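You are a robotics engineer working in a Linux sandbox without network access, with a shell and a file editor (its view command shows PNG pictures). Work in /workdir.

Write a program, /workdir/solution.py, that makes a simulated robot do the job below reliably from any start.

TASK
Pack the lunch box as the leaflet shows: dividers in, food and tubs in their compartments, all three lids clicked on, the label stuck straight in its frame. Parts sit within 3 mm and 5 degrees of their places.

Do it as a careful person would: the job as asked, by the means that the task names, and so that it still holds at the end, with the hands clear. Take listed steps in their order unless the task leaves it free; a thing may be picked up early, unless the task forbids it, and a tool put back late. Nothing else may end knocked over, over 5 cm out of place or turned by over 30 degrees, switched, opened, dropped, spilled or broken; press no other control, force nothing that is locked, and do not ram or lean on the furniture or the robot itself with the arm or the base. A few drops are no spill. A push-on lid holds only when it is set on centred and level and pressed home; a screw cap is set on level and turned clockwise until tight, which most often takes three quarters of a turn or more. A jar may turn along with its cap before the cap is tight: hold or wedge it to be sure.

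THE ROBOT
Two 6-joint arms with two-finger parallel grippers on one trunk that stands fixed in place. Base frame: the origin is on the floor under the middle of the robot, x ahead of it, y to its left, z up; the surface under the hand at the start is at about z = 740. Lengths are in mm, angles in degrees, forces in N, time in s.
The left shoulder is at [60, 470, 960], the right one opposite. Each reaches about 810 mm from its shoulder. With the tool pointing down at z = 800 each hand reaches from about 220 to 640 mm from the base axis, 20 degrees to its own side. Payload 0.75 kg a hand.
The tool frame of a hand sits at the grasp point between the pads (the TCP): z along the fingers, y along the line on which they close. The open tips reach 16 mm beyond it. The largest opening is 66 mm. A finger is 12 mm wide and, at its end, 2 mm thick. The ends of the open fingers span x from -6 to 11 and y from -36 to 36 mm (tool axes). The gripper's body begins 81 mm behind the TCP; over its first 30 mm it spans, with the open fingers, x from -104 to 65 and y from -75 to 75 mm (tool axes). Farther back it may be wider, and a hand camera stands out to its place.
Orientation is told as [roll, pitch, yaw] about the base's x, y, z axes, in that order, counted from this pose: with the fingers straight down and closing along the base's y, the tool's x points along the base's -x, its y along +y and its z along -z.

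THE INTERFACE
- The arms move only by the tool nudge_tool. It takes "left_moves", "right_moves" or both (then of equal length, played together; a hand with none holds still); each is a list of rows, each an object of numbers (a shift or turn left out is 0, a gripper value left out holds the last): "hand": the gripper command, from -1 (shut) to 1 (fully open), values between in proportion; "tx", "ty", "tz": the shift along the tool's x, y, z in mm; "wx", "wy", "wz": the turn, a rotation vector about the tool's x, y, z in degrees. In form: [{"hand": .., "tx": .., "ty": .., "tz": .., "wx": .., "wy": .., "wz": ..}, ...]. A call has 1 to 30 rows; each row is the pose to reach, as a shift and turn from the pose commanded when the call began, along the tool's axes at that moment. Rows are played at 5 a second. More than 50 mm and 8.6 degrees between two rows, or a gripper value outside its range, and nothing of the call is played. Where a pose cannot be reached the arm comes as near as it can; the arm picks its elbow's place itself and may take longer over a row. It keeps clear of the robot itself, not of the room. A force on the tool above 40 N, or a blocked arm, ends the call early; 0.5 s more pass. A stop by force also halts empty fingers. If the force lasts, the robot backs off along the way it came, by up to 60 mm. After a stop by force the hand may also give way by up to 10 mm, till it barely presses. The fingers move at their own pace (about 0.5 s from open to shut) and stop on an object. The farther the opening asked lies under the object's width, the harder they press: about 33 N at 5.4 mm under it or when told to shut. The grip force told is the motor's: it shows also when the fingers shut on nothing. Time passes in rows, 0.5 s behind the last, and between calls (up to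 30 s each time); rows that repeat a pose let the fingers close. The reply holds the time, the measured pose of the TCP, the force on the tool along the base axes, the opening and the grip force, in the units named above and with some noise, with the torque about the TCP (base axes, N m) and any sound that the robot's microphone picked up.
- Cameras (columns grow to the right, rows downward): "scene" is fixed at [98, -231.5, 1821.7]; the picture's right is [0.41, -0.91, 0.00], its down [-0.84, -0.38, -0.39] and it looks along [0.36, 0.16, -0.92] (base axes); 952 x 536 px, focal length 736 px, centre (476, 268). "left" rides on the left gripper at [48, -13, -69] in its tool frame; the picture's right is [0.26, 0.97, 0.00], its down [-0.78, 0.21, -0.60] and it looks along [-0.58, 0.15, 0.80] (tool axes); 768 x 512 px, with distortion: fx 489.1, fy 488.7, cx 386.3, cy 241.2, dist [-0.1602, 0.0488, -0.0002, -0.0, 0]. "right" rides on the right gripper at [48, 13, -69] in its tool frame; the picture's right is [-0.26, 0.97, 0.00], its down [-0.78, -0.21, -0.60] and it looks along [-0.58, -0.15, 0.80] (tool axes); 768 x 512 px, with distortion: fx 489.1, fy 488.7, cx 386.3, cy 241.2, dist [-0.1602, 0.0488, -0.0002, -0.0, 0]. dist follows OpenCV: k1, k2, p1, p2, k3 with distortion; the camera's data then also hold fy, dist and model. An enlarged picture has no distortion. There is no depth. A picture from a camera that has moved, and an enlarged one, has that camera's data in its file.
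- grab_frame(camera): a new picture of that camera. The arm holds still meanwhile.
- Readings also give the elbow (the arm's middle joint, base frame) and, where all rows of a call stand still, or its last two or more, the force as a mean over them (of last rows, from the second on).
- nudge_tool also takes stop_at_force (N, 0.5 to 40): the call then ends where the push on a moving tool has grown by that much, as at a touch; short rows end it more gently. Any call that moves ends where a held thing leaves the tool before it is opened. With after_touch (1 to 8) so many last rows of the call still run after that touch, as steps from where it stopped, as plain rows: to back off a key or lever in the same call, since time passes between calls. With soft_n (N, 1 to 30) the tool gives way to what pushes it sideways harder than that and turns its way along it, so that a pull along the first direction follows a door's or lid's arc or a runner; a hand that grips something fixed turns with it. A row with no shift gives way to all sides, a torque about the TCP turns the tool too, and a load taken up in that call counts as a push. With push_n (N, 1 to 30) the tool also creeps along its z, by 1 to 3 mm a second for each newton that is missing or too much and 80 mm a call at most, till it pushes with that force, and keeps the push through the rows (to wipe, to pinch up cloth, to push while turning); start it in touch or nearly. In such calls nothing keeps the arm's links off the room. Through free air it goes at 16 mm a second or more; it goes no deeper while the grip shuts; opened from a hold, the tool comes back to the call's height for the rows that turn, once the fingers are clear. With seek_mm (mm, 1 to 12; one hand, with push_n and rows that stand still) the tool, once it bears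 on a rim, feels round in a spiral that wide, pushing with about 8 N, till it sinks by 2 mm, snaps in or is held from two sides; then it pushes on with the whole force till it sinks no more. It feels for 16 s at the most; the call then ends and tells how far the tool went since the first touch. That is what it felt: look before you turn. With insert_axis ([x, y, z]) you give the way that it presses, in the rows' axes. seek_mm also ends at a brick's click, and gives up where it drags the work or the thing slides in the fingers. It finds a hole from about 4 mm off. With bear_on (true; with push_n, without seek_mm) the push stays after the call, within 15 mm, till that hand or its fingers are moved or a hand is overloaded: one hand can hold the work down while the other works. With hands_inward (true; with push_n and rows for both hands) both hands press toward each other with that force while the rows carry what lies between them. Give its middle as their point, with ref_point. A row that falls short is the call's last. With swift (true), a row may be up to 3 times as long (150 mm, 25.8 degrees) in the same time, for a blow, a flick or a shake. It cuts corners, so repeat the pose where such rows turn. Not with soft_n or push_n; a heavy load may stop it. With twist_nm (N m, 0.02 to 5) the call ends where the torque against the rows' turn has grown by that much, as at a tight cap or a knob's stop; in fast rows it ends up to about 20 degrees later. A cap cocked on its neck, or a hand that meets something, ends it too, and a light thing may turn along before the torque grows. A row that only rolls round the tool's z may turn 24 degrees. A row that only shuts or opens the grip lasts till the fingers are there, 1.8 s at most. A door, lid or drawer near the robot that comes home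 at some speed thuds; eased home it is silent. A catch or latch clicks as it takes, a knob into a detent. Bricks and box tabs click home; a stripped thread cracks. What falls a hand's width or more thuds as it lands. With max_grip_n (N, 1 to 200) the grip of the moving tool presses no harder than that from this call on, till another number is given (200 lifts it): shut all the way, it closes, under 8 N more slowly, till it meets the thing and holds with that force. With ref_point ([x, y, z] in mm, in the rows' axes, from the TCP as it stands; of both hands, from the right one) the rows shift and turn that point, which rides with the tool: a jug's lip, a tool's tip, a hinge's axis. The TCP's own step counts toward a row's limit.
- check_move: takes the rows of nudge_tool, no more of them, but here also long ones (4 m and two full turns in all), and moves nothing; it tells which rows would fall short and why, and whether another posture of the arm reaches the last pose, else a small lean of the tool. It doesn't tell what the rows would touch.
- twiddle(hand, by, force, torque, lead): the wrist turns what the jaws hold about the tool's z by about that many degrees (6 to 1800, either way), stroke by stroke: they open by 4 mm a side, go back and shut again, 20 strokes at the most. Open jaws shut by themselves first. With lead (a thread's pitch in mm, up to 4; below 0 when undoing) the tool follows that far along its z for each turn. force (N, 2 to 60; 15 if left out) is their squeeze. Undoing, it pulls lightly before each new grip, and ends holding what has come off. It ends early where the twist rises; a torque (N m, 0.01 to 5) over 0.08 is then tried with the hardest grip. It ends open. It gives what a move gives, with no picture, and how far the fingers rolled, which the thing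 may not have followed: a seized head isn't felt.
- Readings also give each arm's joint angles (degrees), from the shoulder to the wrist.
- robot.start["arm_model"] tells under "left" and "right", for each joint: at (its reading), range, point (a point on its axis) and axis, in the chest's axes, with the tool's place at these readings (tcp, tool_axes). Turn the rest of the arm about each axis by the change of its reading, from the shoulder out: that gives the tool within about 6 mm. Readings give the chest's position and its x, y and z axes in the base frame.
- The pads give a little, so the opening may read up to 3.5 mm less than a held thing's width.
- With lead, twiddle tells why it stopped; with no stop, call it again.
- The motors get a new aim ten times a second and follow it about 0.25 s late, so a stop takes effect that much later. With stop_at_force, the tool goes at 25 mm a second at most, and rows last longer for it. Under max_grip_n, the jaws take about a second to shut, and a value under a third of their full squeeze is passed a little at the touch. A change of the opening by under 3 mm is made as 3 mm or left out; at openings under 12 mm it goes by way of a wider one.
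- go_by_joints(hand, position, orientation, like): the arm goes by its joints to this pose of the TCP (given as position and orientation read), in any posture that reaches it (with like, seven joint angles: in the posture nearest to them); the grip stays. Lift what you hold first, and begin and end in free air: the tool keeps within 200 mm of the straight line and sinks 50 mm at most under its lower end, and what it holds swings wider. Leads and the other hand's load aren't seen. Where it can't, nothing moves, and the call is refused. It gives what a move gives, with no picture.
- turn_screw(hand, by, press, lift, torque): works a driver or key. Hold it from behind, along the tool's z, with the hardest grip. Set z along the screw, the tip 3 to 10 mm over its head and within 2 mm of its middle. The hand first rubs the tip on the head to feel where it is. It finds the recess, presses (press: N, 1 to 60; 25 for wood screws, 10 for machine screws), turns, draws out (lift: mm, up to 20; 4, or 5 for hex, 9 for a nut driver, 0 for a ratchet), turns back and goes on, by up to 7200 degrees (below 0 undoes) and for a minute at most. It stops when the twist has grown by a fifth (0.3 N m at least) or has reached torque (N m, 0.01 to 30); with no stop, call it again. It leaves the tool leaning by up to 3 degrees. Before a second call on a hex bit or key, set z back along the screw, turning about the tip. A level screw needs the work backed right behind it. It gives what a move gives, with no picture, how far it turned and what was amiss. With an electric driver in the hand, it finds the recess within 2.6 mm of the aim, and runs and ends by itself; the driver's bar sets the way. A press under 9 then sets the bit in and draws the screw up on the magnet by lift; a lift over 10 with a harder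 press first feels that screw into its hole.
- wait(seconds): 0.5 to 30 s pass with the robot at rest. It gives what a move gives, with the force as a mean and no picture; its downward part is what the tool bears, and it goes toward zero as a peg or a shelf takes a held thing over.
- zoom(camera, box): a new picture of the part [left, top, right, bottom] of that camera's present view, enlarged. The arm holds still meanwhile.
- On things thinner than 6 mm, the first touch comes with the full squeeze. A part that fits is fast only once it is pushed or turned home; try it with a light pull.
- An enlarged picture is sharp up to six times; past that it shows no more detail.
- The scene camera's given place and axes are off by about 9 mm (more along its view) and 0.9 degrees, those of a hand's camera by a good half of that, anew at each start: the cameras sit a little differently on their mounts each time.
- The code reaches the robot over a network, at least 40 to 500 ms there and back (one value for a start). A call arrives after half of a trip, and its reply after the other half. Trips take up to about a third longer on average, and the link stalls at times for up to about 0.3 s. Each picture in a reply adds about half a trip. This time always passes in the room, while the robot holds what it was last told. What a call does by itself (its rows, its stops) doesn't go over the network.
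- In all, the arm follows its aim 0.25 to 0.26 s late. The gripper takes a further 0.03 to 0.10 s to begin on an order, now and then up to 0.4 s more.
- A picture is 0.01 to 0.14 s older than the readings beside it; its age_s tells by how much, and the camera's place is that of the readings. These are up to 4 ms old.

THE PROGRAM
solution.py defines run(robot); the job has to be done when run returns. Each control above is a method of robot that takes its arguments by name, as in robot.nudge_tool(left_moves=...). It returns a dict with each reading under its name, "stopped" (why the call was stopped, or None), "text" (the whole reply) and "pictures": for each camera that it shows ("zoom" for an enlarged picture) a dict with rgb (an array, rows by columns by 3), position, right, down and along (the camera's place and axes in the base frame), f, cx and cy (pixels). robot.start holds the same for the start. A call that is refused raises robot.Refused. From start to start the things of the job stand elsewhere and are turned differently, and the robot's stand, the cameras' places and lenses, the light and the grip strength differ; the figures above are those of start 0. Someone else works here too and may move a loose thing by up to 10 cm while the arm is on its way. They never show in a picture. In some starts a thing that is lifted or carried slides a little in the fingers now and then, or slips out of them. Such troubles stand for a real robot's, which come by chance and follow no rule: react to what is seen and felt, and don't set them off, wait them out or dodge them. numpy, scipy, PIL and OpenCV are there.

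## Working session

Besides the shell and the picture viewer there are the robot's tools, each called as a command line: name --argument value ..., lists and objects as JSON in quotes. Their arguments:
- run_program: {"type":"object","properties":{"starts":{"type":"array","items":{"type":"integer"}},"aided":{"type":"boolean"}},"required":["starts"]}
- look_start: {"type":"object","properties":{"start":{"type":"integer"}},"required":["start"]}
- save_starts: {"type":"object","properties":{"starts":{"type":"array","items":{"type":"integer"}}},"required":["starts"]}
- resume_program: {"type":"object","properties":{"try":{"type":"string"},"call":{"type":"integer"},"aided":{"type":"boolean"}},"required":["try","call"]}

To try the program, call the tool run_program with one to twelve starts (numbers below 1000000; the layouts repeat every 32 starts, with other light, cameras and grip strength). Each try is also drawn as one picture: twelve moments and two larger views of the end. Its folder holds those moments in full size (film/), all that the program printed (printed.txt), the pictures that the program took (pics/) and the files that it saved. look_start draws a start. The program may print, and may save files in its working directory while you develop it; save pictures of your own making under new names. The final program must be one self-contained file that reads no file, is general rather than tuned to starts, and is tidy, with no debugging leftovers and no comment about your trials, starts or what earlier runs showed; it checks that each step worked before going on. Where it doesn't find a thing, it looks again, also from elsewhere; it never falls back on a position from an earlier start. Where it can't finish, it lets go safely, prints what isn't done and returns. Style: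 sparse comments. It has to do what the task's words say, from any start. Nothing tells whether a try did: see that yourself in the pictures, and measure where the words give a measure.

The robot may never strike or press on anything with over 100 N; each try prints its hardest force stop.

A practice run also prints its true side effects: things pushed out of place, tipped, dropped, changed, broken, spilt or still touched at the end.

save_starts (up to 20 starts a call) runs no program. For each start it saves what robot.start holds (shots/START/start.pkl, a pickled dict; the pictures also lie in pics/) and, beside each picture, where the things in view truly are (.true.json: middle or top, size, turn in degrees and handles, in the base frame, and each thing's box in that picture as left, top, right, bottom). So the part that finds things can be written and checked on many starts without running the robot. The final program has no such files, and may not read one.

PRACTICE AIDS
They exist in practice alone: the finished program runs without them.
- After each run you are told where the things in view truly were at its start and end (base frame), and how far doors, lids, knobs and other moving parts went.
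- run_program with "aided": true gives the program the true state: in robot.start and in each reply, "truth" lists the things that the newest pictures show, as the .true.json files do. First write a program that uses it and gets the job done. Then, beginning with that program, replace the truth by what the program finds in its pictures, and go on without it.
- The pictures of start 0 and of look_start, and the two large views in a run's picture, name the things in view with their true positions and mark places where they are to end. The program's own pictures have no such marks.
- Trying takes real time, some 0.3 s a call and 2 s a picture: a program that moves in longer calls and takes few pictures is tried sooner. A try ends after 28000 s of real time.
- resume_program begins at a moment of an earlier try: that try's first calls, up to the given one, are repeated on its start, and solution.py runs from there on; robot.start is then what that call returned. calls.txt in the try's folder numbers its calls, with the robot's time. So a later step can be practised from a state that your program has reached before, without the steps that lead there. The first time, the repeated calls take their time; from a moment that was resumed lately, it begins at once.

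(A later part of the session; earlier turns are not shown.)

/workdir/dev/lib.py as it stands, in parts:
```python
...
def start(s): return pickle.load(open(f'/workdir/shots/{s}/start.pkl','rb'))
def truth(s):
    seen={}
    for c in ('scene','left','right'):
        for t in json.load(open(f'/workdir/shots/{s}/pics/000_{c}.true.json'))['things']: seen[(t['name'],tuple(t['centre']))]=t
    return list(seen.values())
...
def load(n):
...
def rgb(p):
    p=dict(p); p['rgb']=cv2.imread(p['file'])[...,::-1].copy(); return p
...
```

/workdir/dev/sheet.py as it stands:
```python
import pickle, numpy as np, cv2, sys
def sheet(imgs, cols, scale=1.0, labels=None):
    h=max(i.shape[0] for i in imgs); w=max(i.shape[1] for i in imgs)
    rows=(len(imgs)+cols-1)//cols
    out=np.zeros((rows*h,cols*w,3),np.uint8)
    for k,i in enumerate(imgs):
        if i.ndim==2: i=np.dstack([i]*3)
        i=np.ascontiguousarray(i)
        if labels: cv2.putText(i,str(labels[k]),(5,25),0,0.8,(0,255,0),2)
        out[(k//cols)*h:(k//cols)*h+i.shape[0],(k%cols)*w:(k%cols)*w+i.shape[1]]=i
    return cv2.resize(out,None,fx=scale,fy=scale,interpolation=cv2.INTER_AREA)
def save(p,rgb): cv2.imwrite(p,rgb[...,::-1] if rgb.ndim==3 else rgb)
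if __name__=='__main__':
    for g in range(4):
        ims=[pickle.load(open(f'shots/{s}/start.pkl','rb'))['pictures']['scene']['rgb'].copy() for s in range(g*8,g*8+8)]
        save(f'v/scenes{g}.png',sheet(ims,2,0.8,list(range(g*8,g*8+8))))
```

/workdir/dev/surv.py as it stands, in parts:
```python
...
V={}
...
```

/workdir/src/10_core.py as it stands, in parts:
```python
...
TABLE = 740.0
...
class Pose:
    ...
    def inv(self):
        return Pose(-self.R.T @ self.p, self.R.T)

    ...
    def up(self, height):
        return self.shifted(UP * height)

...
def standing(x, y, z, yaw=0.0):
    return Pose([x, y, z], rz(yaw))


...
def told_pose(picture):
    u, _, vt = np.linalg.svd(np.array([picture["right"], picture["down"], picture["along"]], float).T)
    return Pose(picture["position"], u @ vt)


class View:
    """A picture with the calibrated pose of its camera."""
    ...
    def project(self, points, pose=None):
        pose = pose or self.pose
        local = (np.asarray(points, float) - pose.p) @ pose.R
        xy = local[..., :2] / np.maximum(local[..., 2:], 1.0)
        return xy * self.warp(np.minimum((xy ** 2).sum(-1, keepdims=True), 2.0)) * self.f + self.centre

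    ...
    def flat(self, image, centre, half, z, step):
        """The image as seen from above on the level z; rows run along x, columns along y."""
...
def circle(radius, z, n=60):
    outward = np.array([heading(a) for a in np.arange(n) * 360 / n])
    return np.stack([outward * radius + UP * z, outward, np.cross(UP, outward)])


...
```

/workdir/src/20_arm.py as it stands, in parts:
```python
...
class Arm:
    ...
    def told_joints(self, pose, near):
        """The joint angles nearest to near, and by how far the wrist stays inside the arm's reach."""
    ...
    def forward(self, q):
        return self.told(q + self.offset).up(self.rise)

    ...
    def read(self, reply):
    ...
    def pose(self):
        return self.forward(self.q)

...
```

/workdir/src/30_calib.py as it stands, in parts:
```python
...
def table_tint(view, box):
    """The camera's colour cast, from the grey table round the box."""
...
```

View /workdir/v/s1.png

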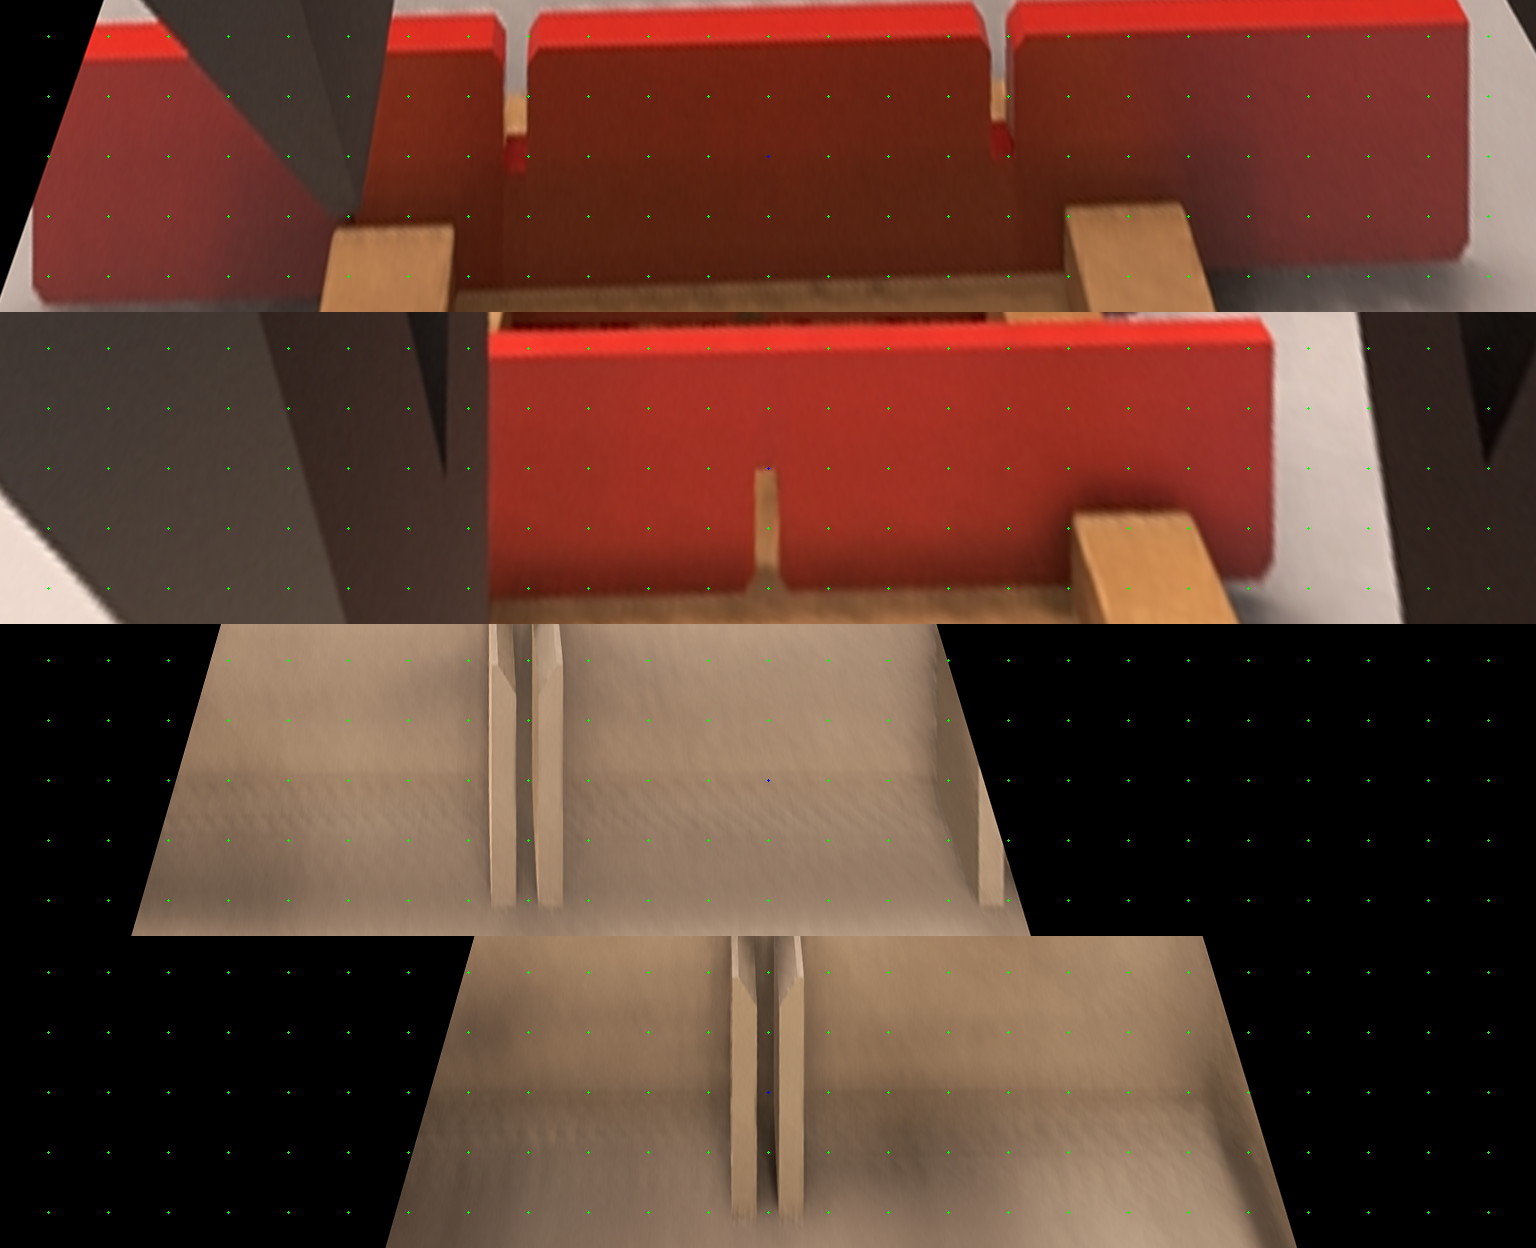

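```bash
cd /workdir; cat > /tmp/a.py <<'E'
exec(open('/workdir/dev/surv.py').read())
old=np.array([1.15,-0.38,0.37,-1.69,-1.59,-0.33]); a=arms[0]
ims=[]
for t,pl in (('grip-65','y'),('grip115','y'),('grip25','x'),('grip205','x')):
    v=V[t]; q=a.told_joints(v.tool.up(-2.99),np.zeros(6))[0]-old; T=a.forward(q)
    k=3; u,w=np.meshgrid(np.arange(-120,120,1/k),np.arange(-200,20,1/k))
    g=T(np.stack([0*u,u,w] if pl=='y' else [u,0*u,w],-1))
    im=cv2.remap(v.rgb,v.project(g).astype(np.float32),None,cv2.INTER_CUBIC)
    im=(255*(im.clip(0,255)/255)**0.55).astype(np.uint8)
    for xx in range(-120,121,20):
        for zz in range(-200,21,20): cv2.circle(im,((xx+120)*k,(zz+200)*k),2,(0,255,0) if xx and zz else (0,0,255),-1)
    print(t,T.inv()(v.pose.p)); ims.append(im)
save('v/s1.png',sheet(ims,2,1.0))
E
python3 /tmp/a.py
```

```text
grip-65 [ 309.25  -26.51 -186.52]
grip115 [-309.35   28.2  -184.05]
grip25 [  24.71  307.61 -191.02]
grip205 [ -25.8  -309.89 -185.76]
```

View /workdir/v/s1.png

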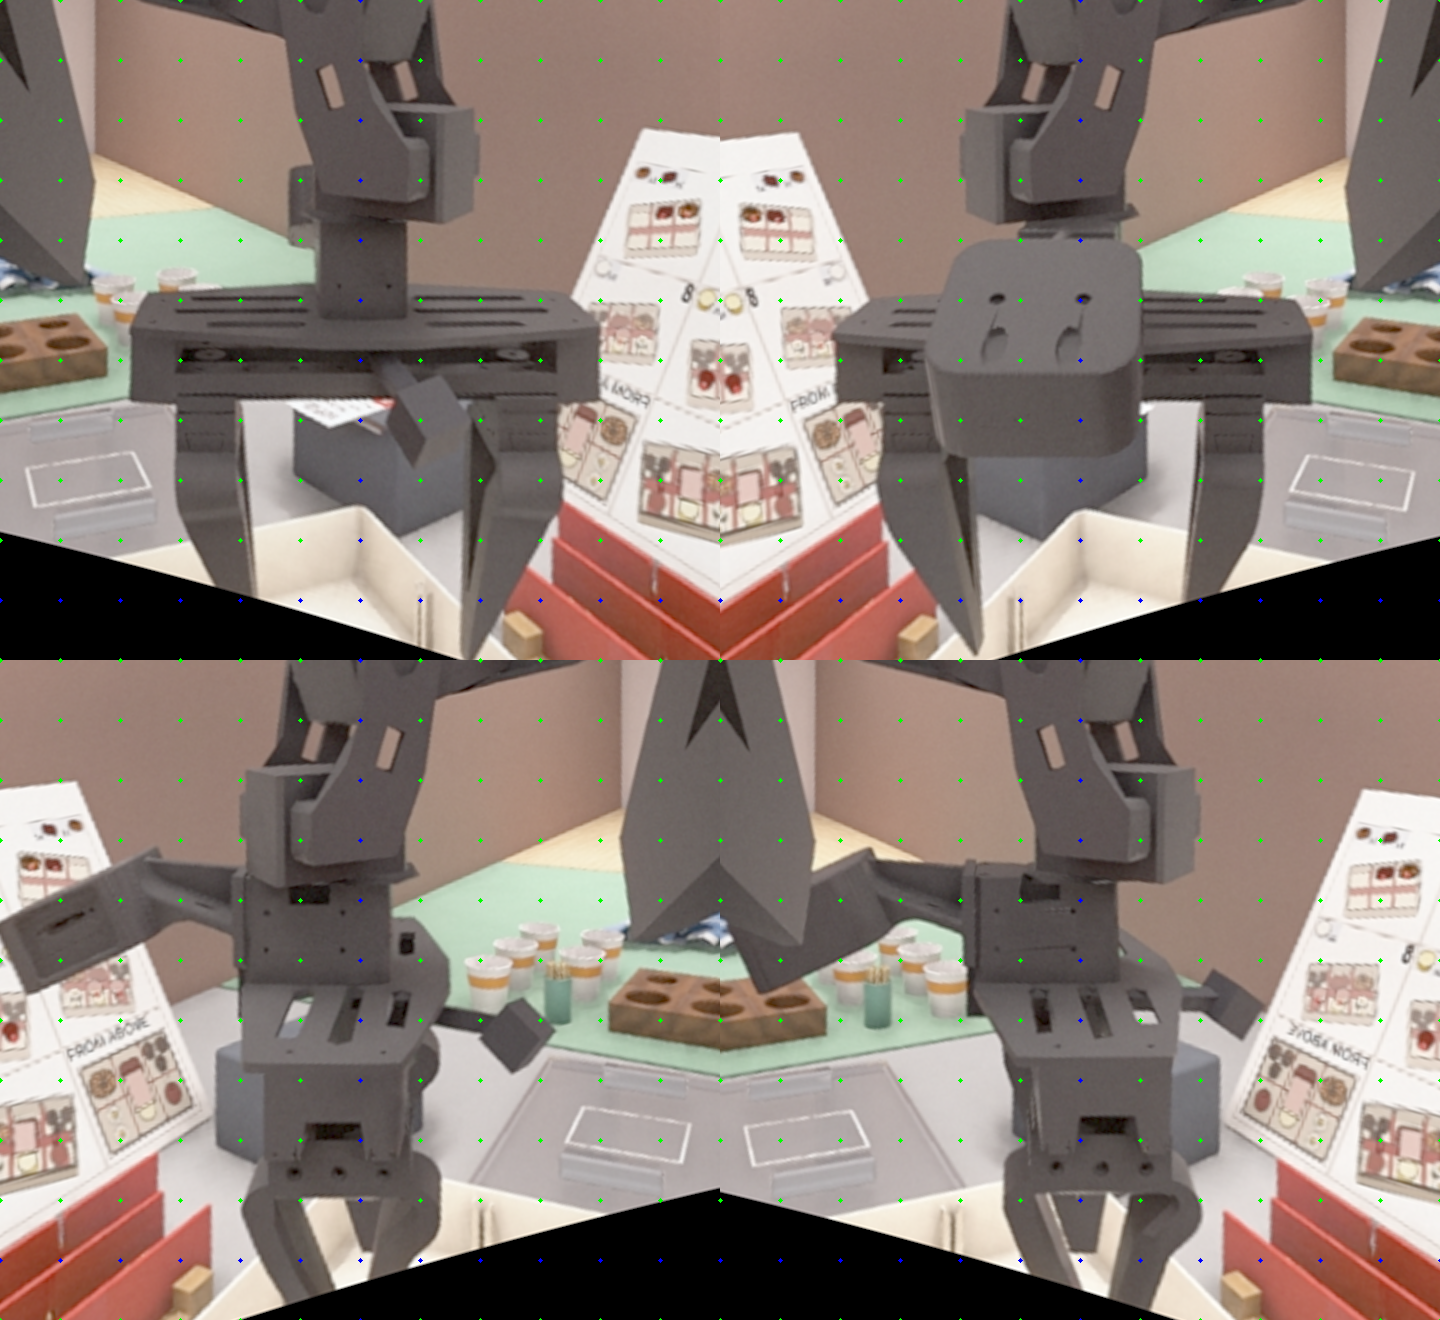

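```bash
cd /workdir; cat > /tmp/a.py <<'E'
exec(open('/workdir/dev/lib.py').read())
ims=[];S=[0,7,8,11,14,16,18,21,26,28,5,30]
for s in S:
    p=start(s)['pictures']['scene']; v=View(p,told_pose(p))
    top,seen,g=v.flat(v.rgb,(530,0),(420,760),745,3.0)
    top=(top*seen[...,None])[::-1,::-1].astype(np.uint8).copy()
    for y in (-470,470): cv2.circle(top,(int((760-y)/3),int((950-60)/3)),200,(0,255,255),1)
    ims.append(top)
save('v/s1.png',sheet(ims,3,1.0,S))
E
python3 /tmp/a.py
```

```text
(no output)
```

View /workdir/v/s1.png

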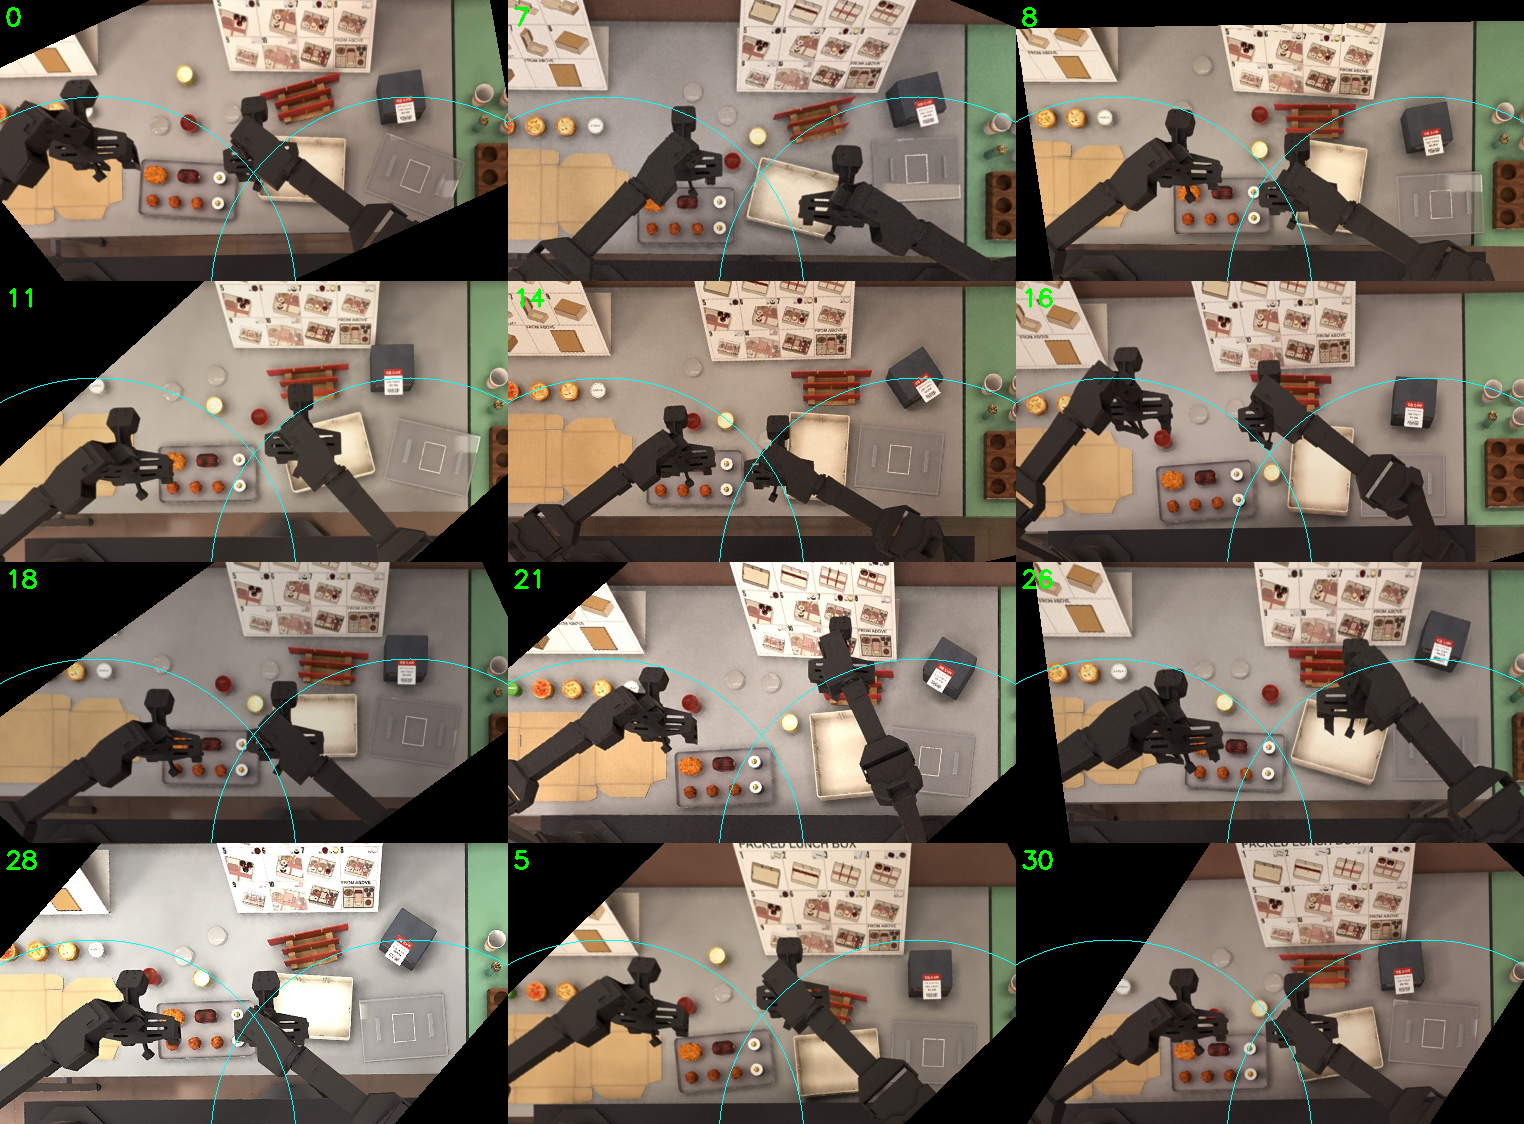

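```bash
cd /workdir; cat > /tmp/a.py <<'E'
exec(open('/workdir/dev/lib.py').read())
from collections import defaultdict
C=defaultdict(list); tiles=defaultdict(list)
for s in range(32):
    st=start(s); p=st['pictures']['scene']; v=View(p,told_pose(p)); T=json.load(open(f'shots/{s}/pics/000_scene.true.json'))['things']
    b=[t for t in truth(s) if t['name']=='cream lunch box'][0]; box=standing(*b['centre'][:2],TABLE,b['yaw'])
    w=table_tint(v,box); v=View(p,told_pose(p),w)
    top,seen,g=v.flat(v.grey,(480,100),(200,400),740,4.0); ground=np.median(top[seen&(top>np.percentile(top[seen],45))])
    for t in T:
        l,u,r,d=t['box']; cx,cy=(l+r)/2,(u+d)/2; hw,hh=max(1,(r-l)/4),max(1,(d-u)/4)
        if 'divider' in t['name'] : hw=hh=1
        px=v.rgb[int(cy-hh):int(cy+hh)+1,int(cx-hw):int(cx+hw)+1].reshape(-1,3)
        if len(px): C[t['name']].append(np.median(px,0)/ground)
    C['white'].append(w); C['ground'].append([ground]*3)
for k,c in C.items():
    c=np.array(c); c=c[c.max(1)>0.42] if k not in('glazed rib',) else c
    f=np.c_[c.max(1),c[:,1]/c[:,0],c[:,2]/c[:,0]]
    print('%-18s'%k,len(c),'level',np.percentile(f[:,0],[5,50,95]),'g/r',np.percentile(f[:,1],[5,50,95]),'b/r',np.percentile(f[:,2],[5,50,95]))
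exec(open('/workdir/dev/surv.py').read())
ims=[]
for t in ('trayB','trayA','slotB'):
    v=V[t]; w=arms[0].white if t=='slotB' else None
    c=cv2.GaussianBlur(v.rgb,(0,0),1)/np.float32([1.2,1,.8] if t=='slotB' else [1.05,1,.96])
    ims+= [np.clip(255*c[...,1]/(c[...,0]+1),0,255).astype(np.uint8),np.clip(255*c[...,2]/(c[...,0]+1),0,255).astype(np.uint8)]
save('v/s1.png',sheet(ims,2,0.7))
E
python3 /tmp/a.py
```

```text
Traceback (most recent call last):
  File "/tmp/a.py", line 10, in <module>
    l,u,r,d=t['box']; cx,cy=(l+r)/2,(u+d)/2; hw,hh=max(1,(r-l)/4),max(1,(d-u)/4)
            ~^^^^^^^
KeyError: 'box'
```

View /workdir/v/s1.png

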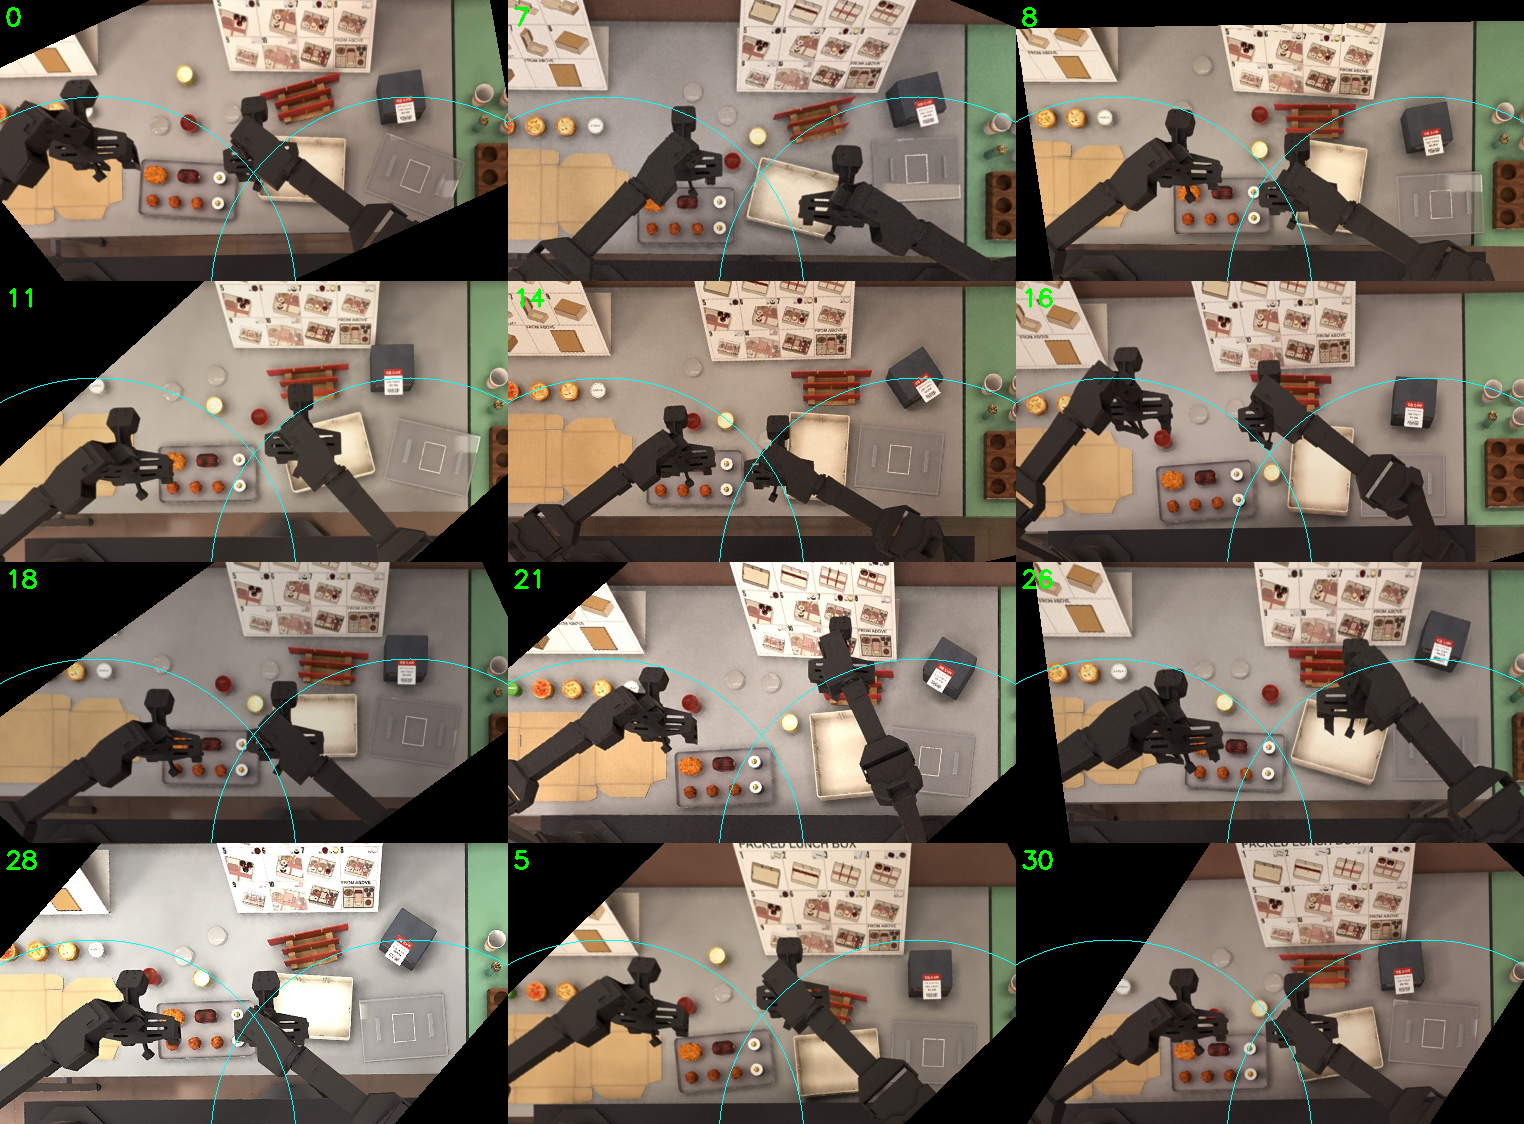

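```bash
cd /workdir; sed -i "s/    for t in T:/    for t in [t for t in T if 'box' in t]:/" /tmp/a.py; python3 /tmp/a.py
```

```text
cream lunch box    26 level [1.12 1.27 1.4 ] g/r [0.96 1.   1.06] b/r [0.86 0.93 1.06]
long divider       30 level [0.47 0.54 0.62] g/r [0.33 0.39 0.46] b/r [0.17 0.21 0.27]
short divider      60 level [0.51 0.67 0.84] g/r [0.33 0.4  0.48] b/r [0.2  0.26 0.33]
small croquette    28 level [0.98 1.11 1.18] g/r [0.55 0.57 0.6 ] b/r [0.17 0.19 0.22]
glazed rib         32 level [0.39 0.44 0.48] g/r [0.5  0.53 0.58] b/r [0.46 0.49 0.54]
rice roll slice    64 level [1.15 1.38 1.5 ] g/r [0.94 1.03 1.09] b/r [0.78 1.01 1.12]
chicken bite       95 level [0.66 0.82 0.92] g/r [0.45 0.48 0.5 ] b/r [0.19 0.21 0.24]
radish tub         28 level [1.23 1.45 1.54] g/r [1.02 1.06 1.11] b/r [0.88 0.94 1.08]
sauce tub          31 level [0.6  0.64 0.68] g/r [0.34 0.36 0.38] b/r [0.25 0.28 0.32]
lunch box label    32 level [1.3  1.43 1.53] g/r [1.01 1.04 1.09] b/r [1.03 1.09 1.15]
round tub lid      59 level [0.97 1.03 1.07] g/r [0.99 1.01 1.02] b/r [0.98 1.   1.02]
white              32 level [1.04 1.09 1.12] g/r [0.87 0.91 0.96] b/r [0.79 0.84 0.92]
ground             32 level [143.98 165.42 200.75] g/r [1. 1. 1.] b/r [1. 1. 1.]
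```

```bash
cd /workdir; ls; ls src dev runs v; wc -l src/*; cat src/10_core.py
```

```text
__pycache__
dev
pics
runs
shots
solution.py
src
start0
v
dev:
base0.py
build.sh
cal0.pkl
cal0.py
cal007.pkl
cal1.py
cal2.py
fing.py
kin0.py
lib.py
m.py
sheet.py
stiff.py
stiff2.py
surv.py
vis0.py
wrap.py
x_servo.py
x_survey.py

runs:
003_start0
004_start0
005_start0
005_start12
005_start3
006_start3
007_start2
008_start2
009_start2
010_start2
011_start2

src:
10_core.py
20_arm.py
30_calib.py
60_job.py

v:
a.png
b.png
s1.png
s2.png
s3.png
scenes0.png
scenes1.png
scenes2.png
scenes3.png
  254 src/10_core.py
  214 src/20_arm.py
  216 src/30_calib.py
   73 src/60_job.py
  757 total
"""Packs the lunch box: dividers, food, tubs, three lids and the label."""
import itertools

import cv2
import numpy as np
from scipy.ndimage import gaussian_filter1d, map_coordinates, maximum_filter1d

TABLE = 740.0
UP = np.array([0.0, 0.0, 1.0])
DOWNWARD = np.diag([-1.0, 1.0, -1.0])


class Failed(Exception):
    pass


def unit(v):
    v = np.asarray(v, float)
    return v / (np.linalg.norm(v, axis=-1, keepdims=True) + 1e-12)


def norm(v):
    return float(np.linalg.norm(v))


def wrap(angle, period=360.0):
    return (angle + period / 2) % period - period / 2


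def rot(vector):
    """Rotation matrix of a rotation vector in degrees."""
    return cv2.Rodrigues(np.radians(np.asarray(vector, float)))[0]


def rotvec(R):
    sine = np.array([R[2, 1] - R[1, 2], R[0, 2] - R[2, 0], R[1, 0] - R[0, 1]]) / 2
    angle = np.arctan2(norm(sine), (np.trace(R) - 1) / 2)
    if angle > 3.0:
        return np.degrees(cv2.Rodrigues(np.ascontiguousarray(R))[0].ravel())
    return np.degrees(angle) * unit(sine)


def rx(angle):
    return rot([angle, 0, 0])


def ry(angle):
    return rot([0, angle, 0])


def rz(angle):
    return rot([0, 0, angle])


def bearing(v):
    return float(np.degrees(np.arctan2(v[1], v[0])))


def heading(angle):
    return np.array([np.cos(np.radians(angle)), np.sin(np.radians(angle)), 0.0])


class Pose:
    def __init__(self, p=(0, 0, 0), R=np.eye(3)):
        self.p, self.R = np.array(p, float), np.array(R, float)

    def __mul__(self, other):
        return Pose(self.p + self.R @ other.p, self.R @ other.R)

    def __call__(self, points):
        return np.asarray(points, float) @ self.R.T + self.p

    def inv(self):
        return Pose(-self.R.T @ self.p, self.R.T)

    def shifted(self, shift):
        return Pose(self.p + shift, self.R)

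    def up(self, height):
        return self.shifted(UP * height)

    def nudged(self, x):
        """Shifted by x[:3] and turned about its own origin by x[3:], in the outer axes."""
        return Pose(self.p + x[:3], rot(x[3:6]) @ self.R)

    def to(self, other):
        return np.r_[other.p - self.p, rotvec(other.R @ self.R.T)]

    def toward(self, other, part):
        return self.nudged(self.to(other) * part)

    @property
    def yaw(self):
        return bearing(self.R[:, 0])

    @property
    def tilt(self):
        return float(np.degrees(np.arccos(np.clip(self.R[2, 2], -1, 1))))


def standing(x, y, z, yaw=0.0):
    return Pose([x, y, z], rz(yaw))


def solve(residual, x, sigma, mean=None, scale=None, rounds=4):
    """Gauss-Newton with a Gaussian prior and, given a scale, Cauchy weights. Returns x and the data's information."""
    x = np.array(x, float)
    mean = np.zeros(len(x)) if mean is None else mean
    prior = 1 / np.asarray(sigma, float) ** 2
    for _ in range(rounds):
        r = residual(x)
        J = np.column_stack([(residual(x + step) - r) / 0.01 for step in 0.01 * np.eye(len(x))])
        dx = np.zeros(len(x))
        for _ in range(1 if scale is None else 4):
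            w = np.ones(len(r)) if scale is None else 1 / (1 + ((r + J @ dx) / scale) ** 2)
            info = J.T @ (J * w[:, None])
            dx = -np.linalg.solve(info + np.diag(prior), J.T @ (w * r) + prior * (x - mean))
        x += dx
        if np.abs(dx).max() < 0.02:
            break
    return x, info


# ---------------------------------------------------------------- pictures

def told_pose(picture):
    u, _, vt = np.linalg.svd(np.array([picture["right"], picture["down"], picture["along"]], float).T)
    return Pose(picture["position"], u @ vt)


class View:
    """A picture with the calibrated pose of its camera."""

    def __init__(self, picture, pose, white=(1, 1, 1)):
        self.pose = pose
        self.rgb = picture["rgb"].astype(np.float32) / np.float32(white)
        self.f = np.array([picture["f"], picture.get("fy", picture["f"])], float)
        self.centre = np.array([picture["cx"], picture["cy"]], float)
        self.dist = np.array(picture.get("dist", np.zeros(5)), float)
        self.size = np.array(self.rgb.shape[1::-1])
        self.grey = self.rgb.mean(2)
        self.hidden = np.zeros(self.grey.shape, bool)

    def warp(self, r2):
        return 1 + r2 * (self.dist[0] + r2 * (self.dist[1] + r2 * self.dist[4]))

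    def project(self, points, pose=None):
        pose = pose or self.pose
        local = (np.asarray(points, float) - pose.p) @ pose.R
        xy = local[..., :2] / np.maximum(local[..., 2:], 1.0)
        return xy * self.warp(np.minimum((xy ** 2).sum(-1, keepdims=True), 2.0)) * self.f + self.centre

    def rays(self, uv):
        seen = xy = (np.asarray(uv, float) - self.centre) / self.f
        for _ in range(10):
            xy = seen / self.warp((xy ** 2).sum(-1, keepdims=True))
        return unit(np.concatenate([xy, np.ones_like(xy[..., :1])], -1) @ self.pose.R.T)

    def on_level(self, uv, z):
        rays = self.rays(uv)
        return self.pose.p + rays * (z - self.pose.p[2]) / np.minimum(rays[..., 2:], -0.05)

    def sample(self, image, uv, outside=np.nan):
        return map_coordinates(image, [uv[..., 1], uv[..., 0]], order=1, cval=outside)

    def shows(self, points, margin=3):
        uv = self.project(points)
        inside = ((uv >= margin) & (uv < self.size - 1 - margin)).all(-1)
        col, row = np.moveaxis(np.clip(np.round(uv), 0, self.size - 1).astype(int), -1, 0)
        return inside & ~self.hidden[row, col]

    def pixels_per_mm(self, point):
        return self.f[0] / max((point - self.pose.p) @ self.pose.R[:, 2], 20.0)

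    def flat(self, image, centre, half, z, step):
        """The image as seen from above on the level z; rows run along x, columns along y."""
        xs, ys = (c + np.arange(-h, h + step / 2, step) for c, h in zip(centre, np.broadcast_to(half, 2)))
        grid = np.stack(np.broadcast_arrays(xs[:, None], ys[None], z), -1)
        blur = step * self.pixels_per_mm(grid[len(xs) // 2, len(ys) // 2]) / 2.5
        if blur > 0.6:
            image = cv2.GaussianBlur(image, (0, 0), blur)
        top = cv2.remap(image, self.project(grid).astype(np.float32), None, cv2.INTER_LINEAR,
                        borderMode=cv2.BORDER_REPLICATE)
        return top, self.shows(grid, 1), grid

    def edges(self, image, outline, reach, least, pose=None):
        """Where the image falls, going outward, within reach pixels of each point of an outline."""
        points, outward, along = outline
        uv = self.project(points, pose)
        tangent = unit(self.project(points + 0.3 * along, pose) - uv)
        normal = tangent[:, ::-1] * [1, -1]
        normal *= np.where(((self.project(points + 0.3 * outward, pose) - uv) * normal).sum(1) < 0, -1, 1)[:, None]
        offsets = np.arange(-reach - 3, reach + 3.01, 0.5)
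        line = uv[:, None] + offsets[None, :, None] * normal[:, None]
        profile = self.sample(image, line)
        unseen = np.isnan(profile) | (self.sample(self.hidden.view(np.uint8), line, 1) > 0)
        fall = -2 * gaussian_filter1d(np.nan_to_num(profile), 1.5, axis=1, order=1)
        unseen = maximum_filter1d(unseen, 11, axis=1)
        fall[unseen] = 0
        peak = (fall > np.roll(fall, 1, 1)) & (fall >= np.roll(fall, -1, 1)) & (np.abs(offsets) <= reach)
        best = np.clip((fall * peak * (1 - 0.5 * (offsets / (reach + 1)) ** 2)).argmax(1), 1, len(offsets) - 2)
        k = np.arange(len(best))
        a, b, c = fall[k, best - 1], fall[k, best], fall[k, best + 1]
        found = peak[k, best] & (b > least) & (a > 0) & (c > 0)
        offset = offsets[best] + np.clip(0.25 * (a - c) / np.minimum(a - 2 * b + c, -1e-9), -0.5, 0.5)
        return found, uv + offset[:, None] * normal, normal, ~unseen[:, len(offsets) // 2]


def segment(start, end, outward, step):
    start, end = np.array(start, float), np.array(end, float)
    n = max(2, int(norm(end - start) / step) + 1)
    return np.stack([np.linspace(start, end, n), np.tile(outward, (n, 1)), np.tile(unit(end - start), (n, 1))])


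def joined(parts):
    return np.concatenate(list(parts), 1)


def rectangle(a, b, z, corner, step):
    return joined([segment([corner - a, s * b, z], [a - corner, s * b, z], [0, s, 0], step) for s in (1, -1)]
                  + [segment([s * a, corner - b, z], [s * a, b - corner, z], [s, 0, 0], step) for s in (1, -1)])


def circle(radius, z, n=60):
    outward = np.array([heading(a) for a in np.arange(n) * 360 / n])
    return np.stack([outward * radius + UP * z, outward, np.cross(UP, outward)])


def placed(pose, outline):
    return np.stack([pose(outline[0]), outline[1] @ pose.R.T, outline[2] @ pose.R.T])


def fit_edges(parts, sigma, reaches, x=None):
    """Fits parameters so that outlines meet the edges in pictures.

    Each part is (view, image, least step, outline as a function of the parameters). Returns the parameters,
    their information, how many points lie on an edge and how many are in sight.
    """
    x = np.zeros(len(sigma)) if x is None else x
    info, hits, in_sight = np.zeros((len(x), len(x))), 0, 0
    for reach in reaches:
        marks = [view.edges(image, outline(x), reach, least) for view, image, least, outline in parts]
        scale = max(0.6, reach / 5)

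        def residual(y):
            return np.concatenate([((part[0].project(part[3](y)[0][ok]) - uv[ok]) * normal[ok]).sum(1)
                                   for part, (ok, uv, normal, _) in zip(parts, marks)]) / scale

        in_sight = sum(int(mark[3].sum()) for mark in marks)
        if sum(mark[0].sum() for mark in marks) < 4:
            return x, 0 * info, 0, in_sight
        x, info = solve(residual, x, sigma, scale=1.0, rounds=2)
        hits = int((np.abs(residual(x)) < 2).sum())
    return x, info, hits, in_sight
```

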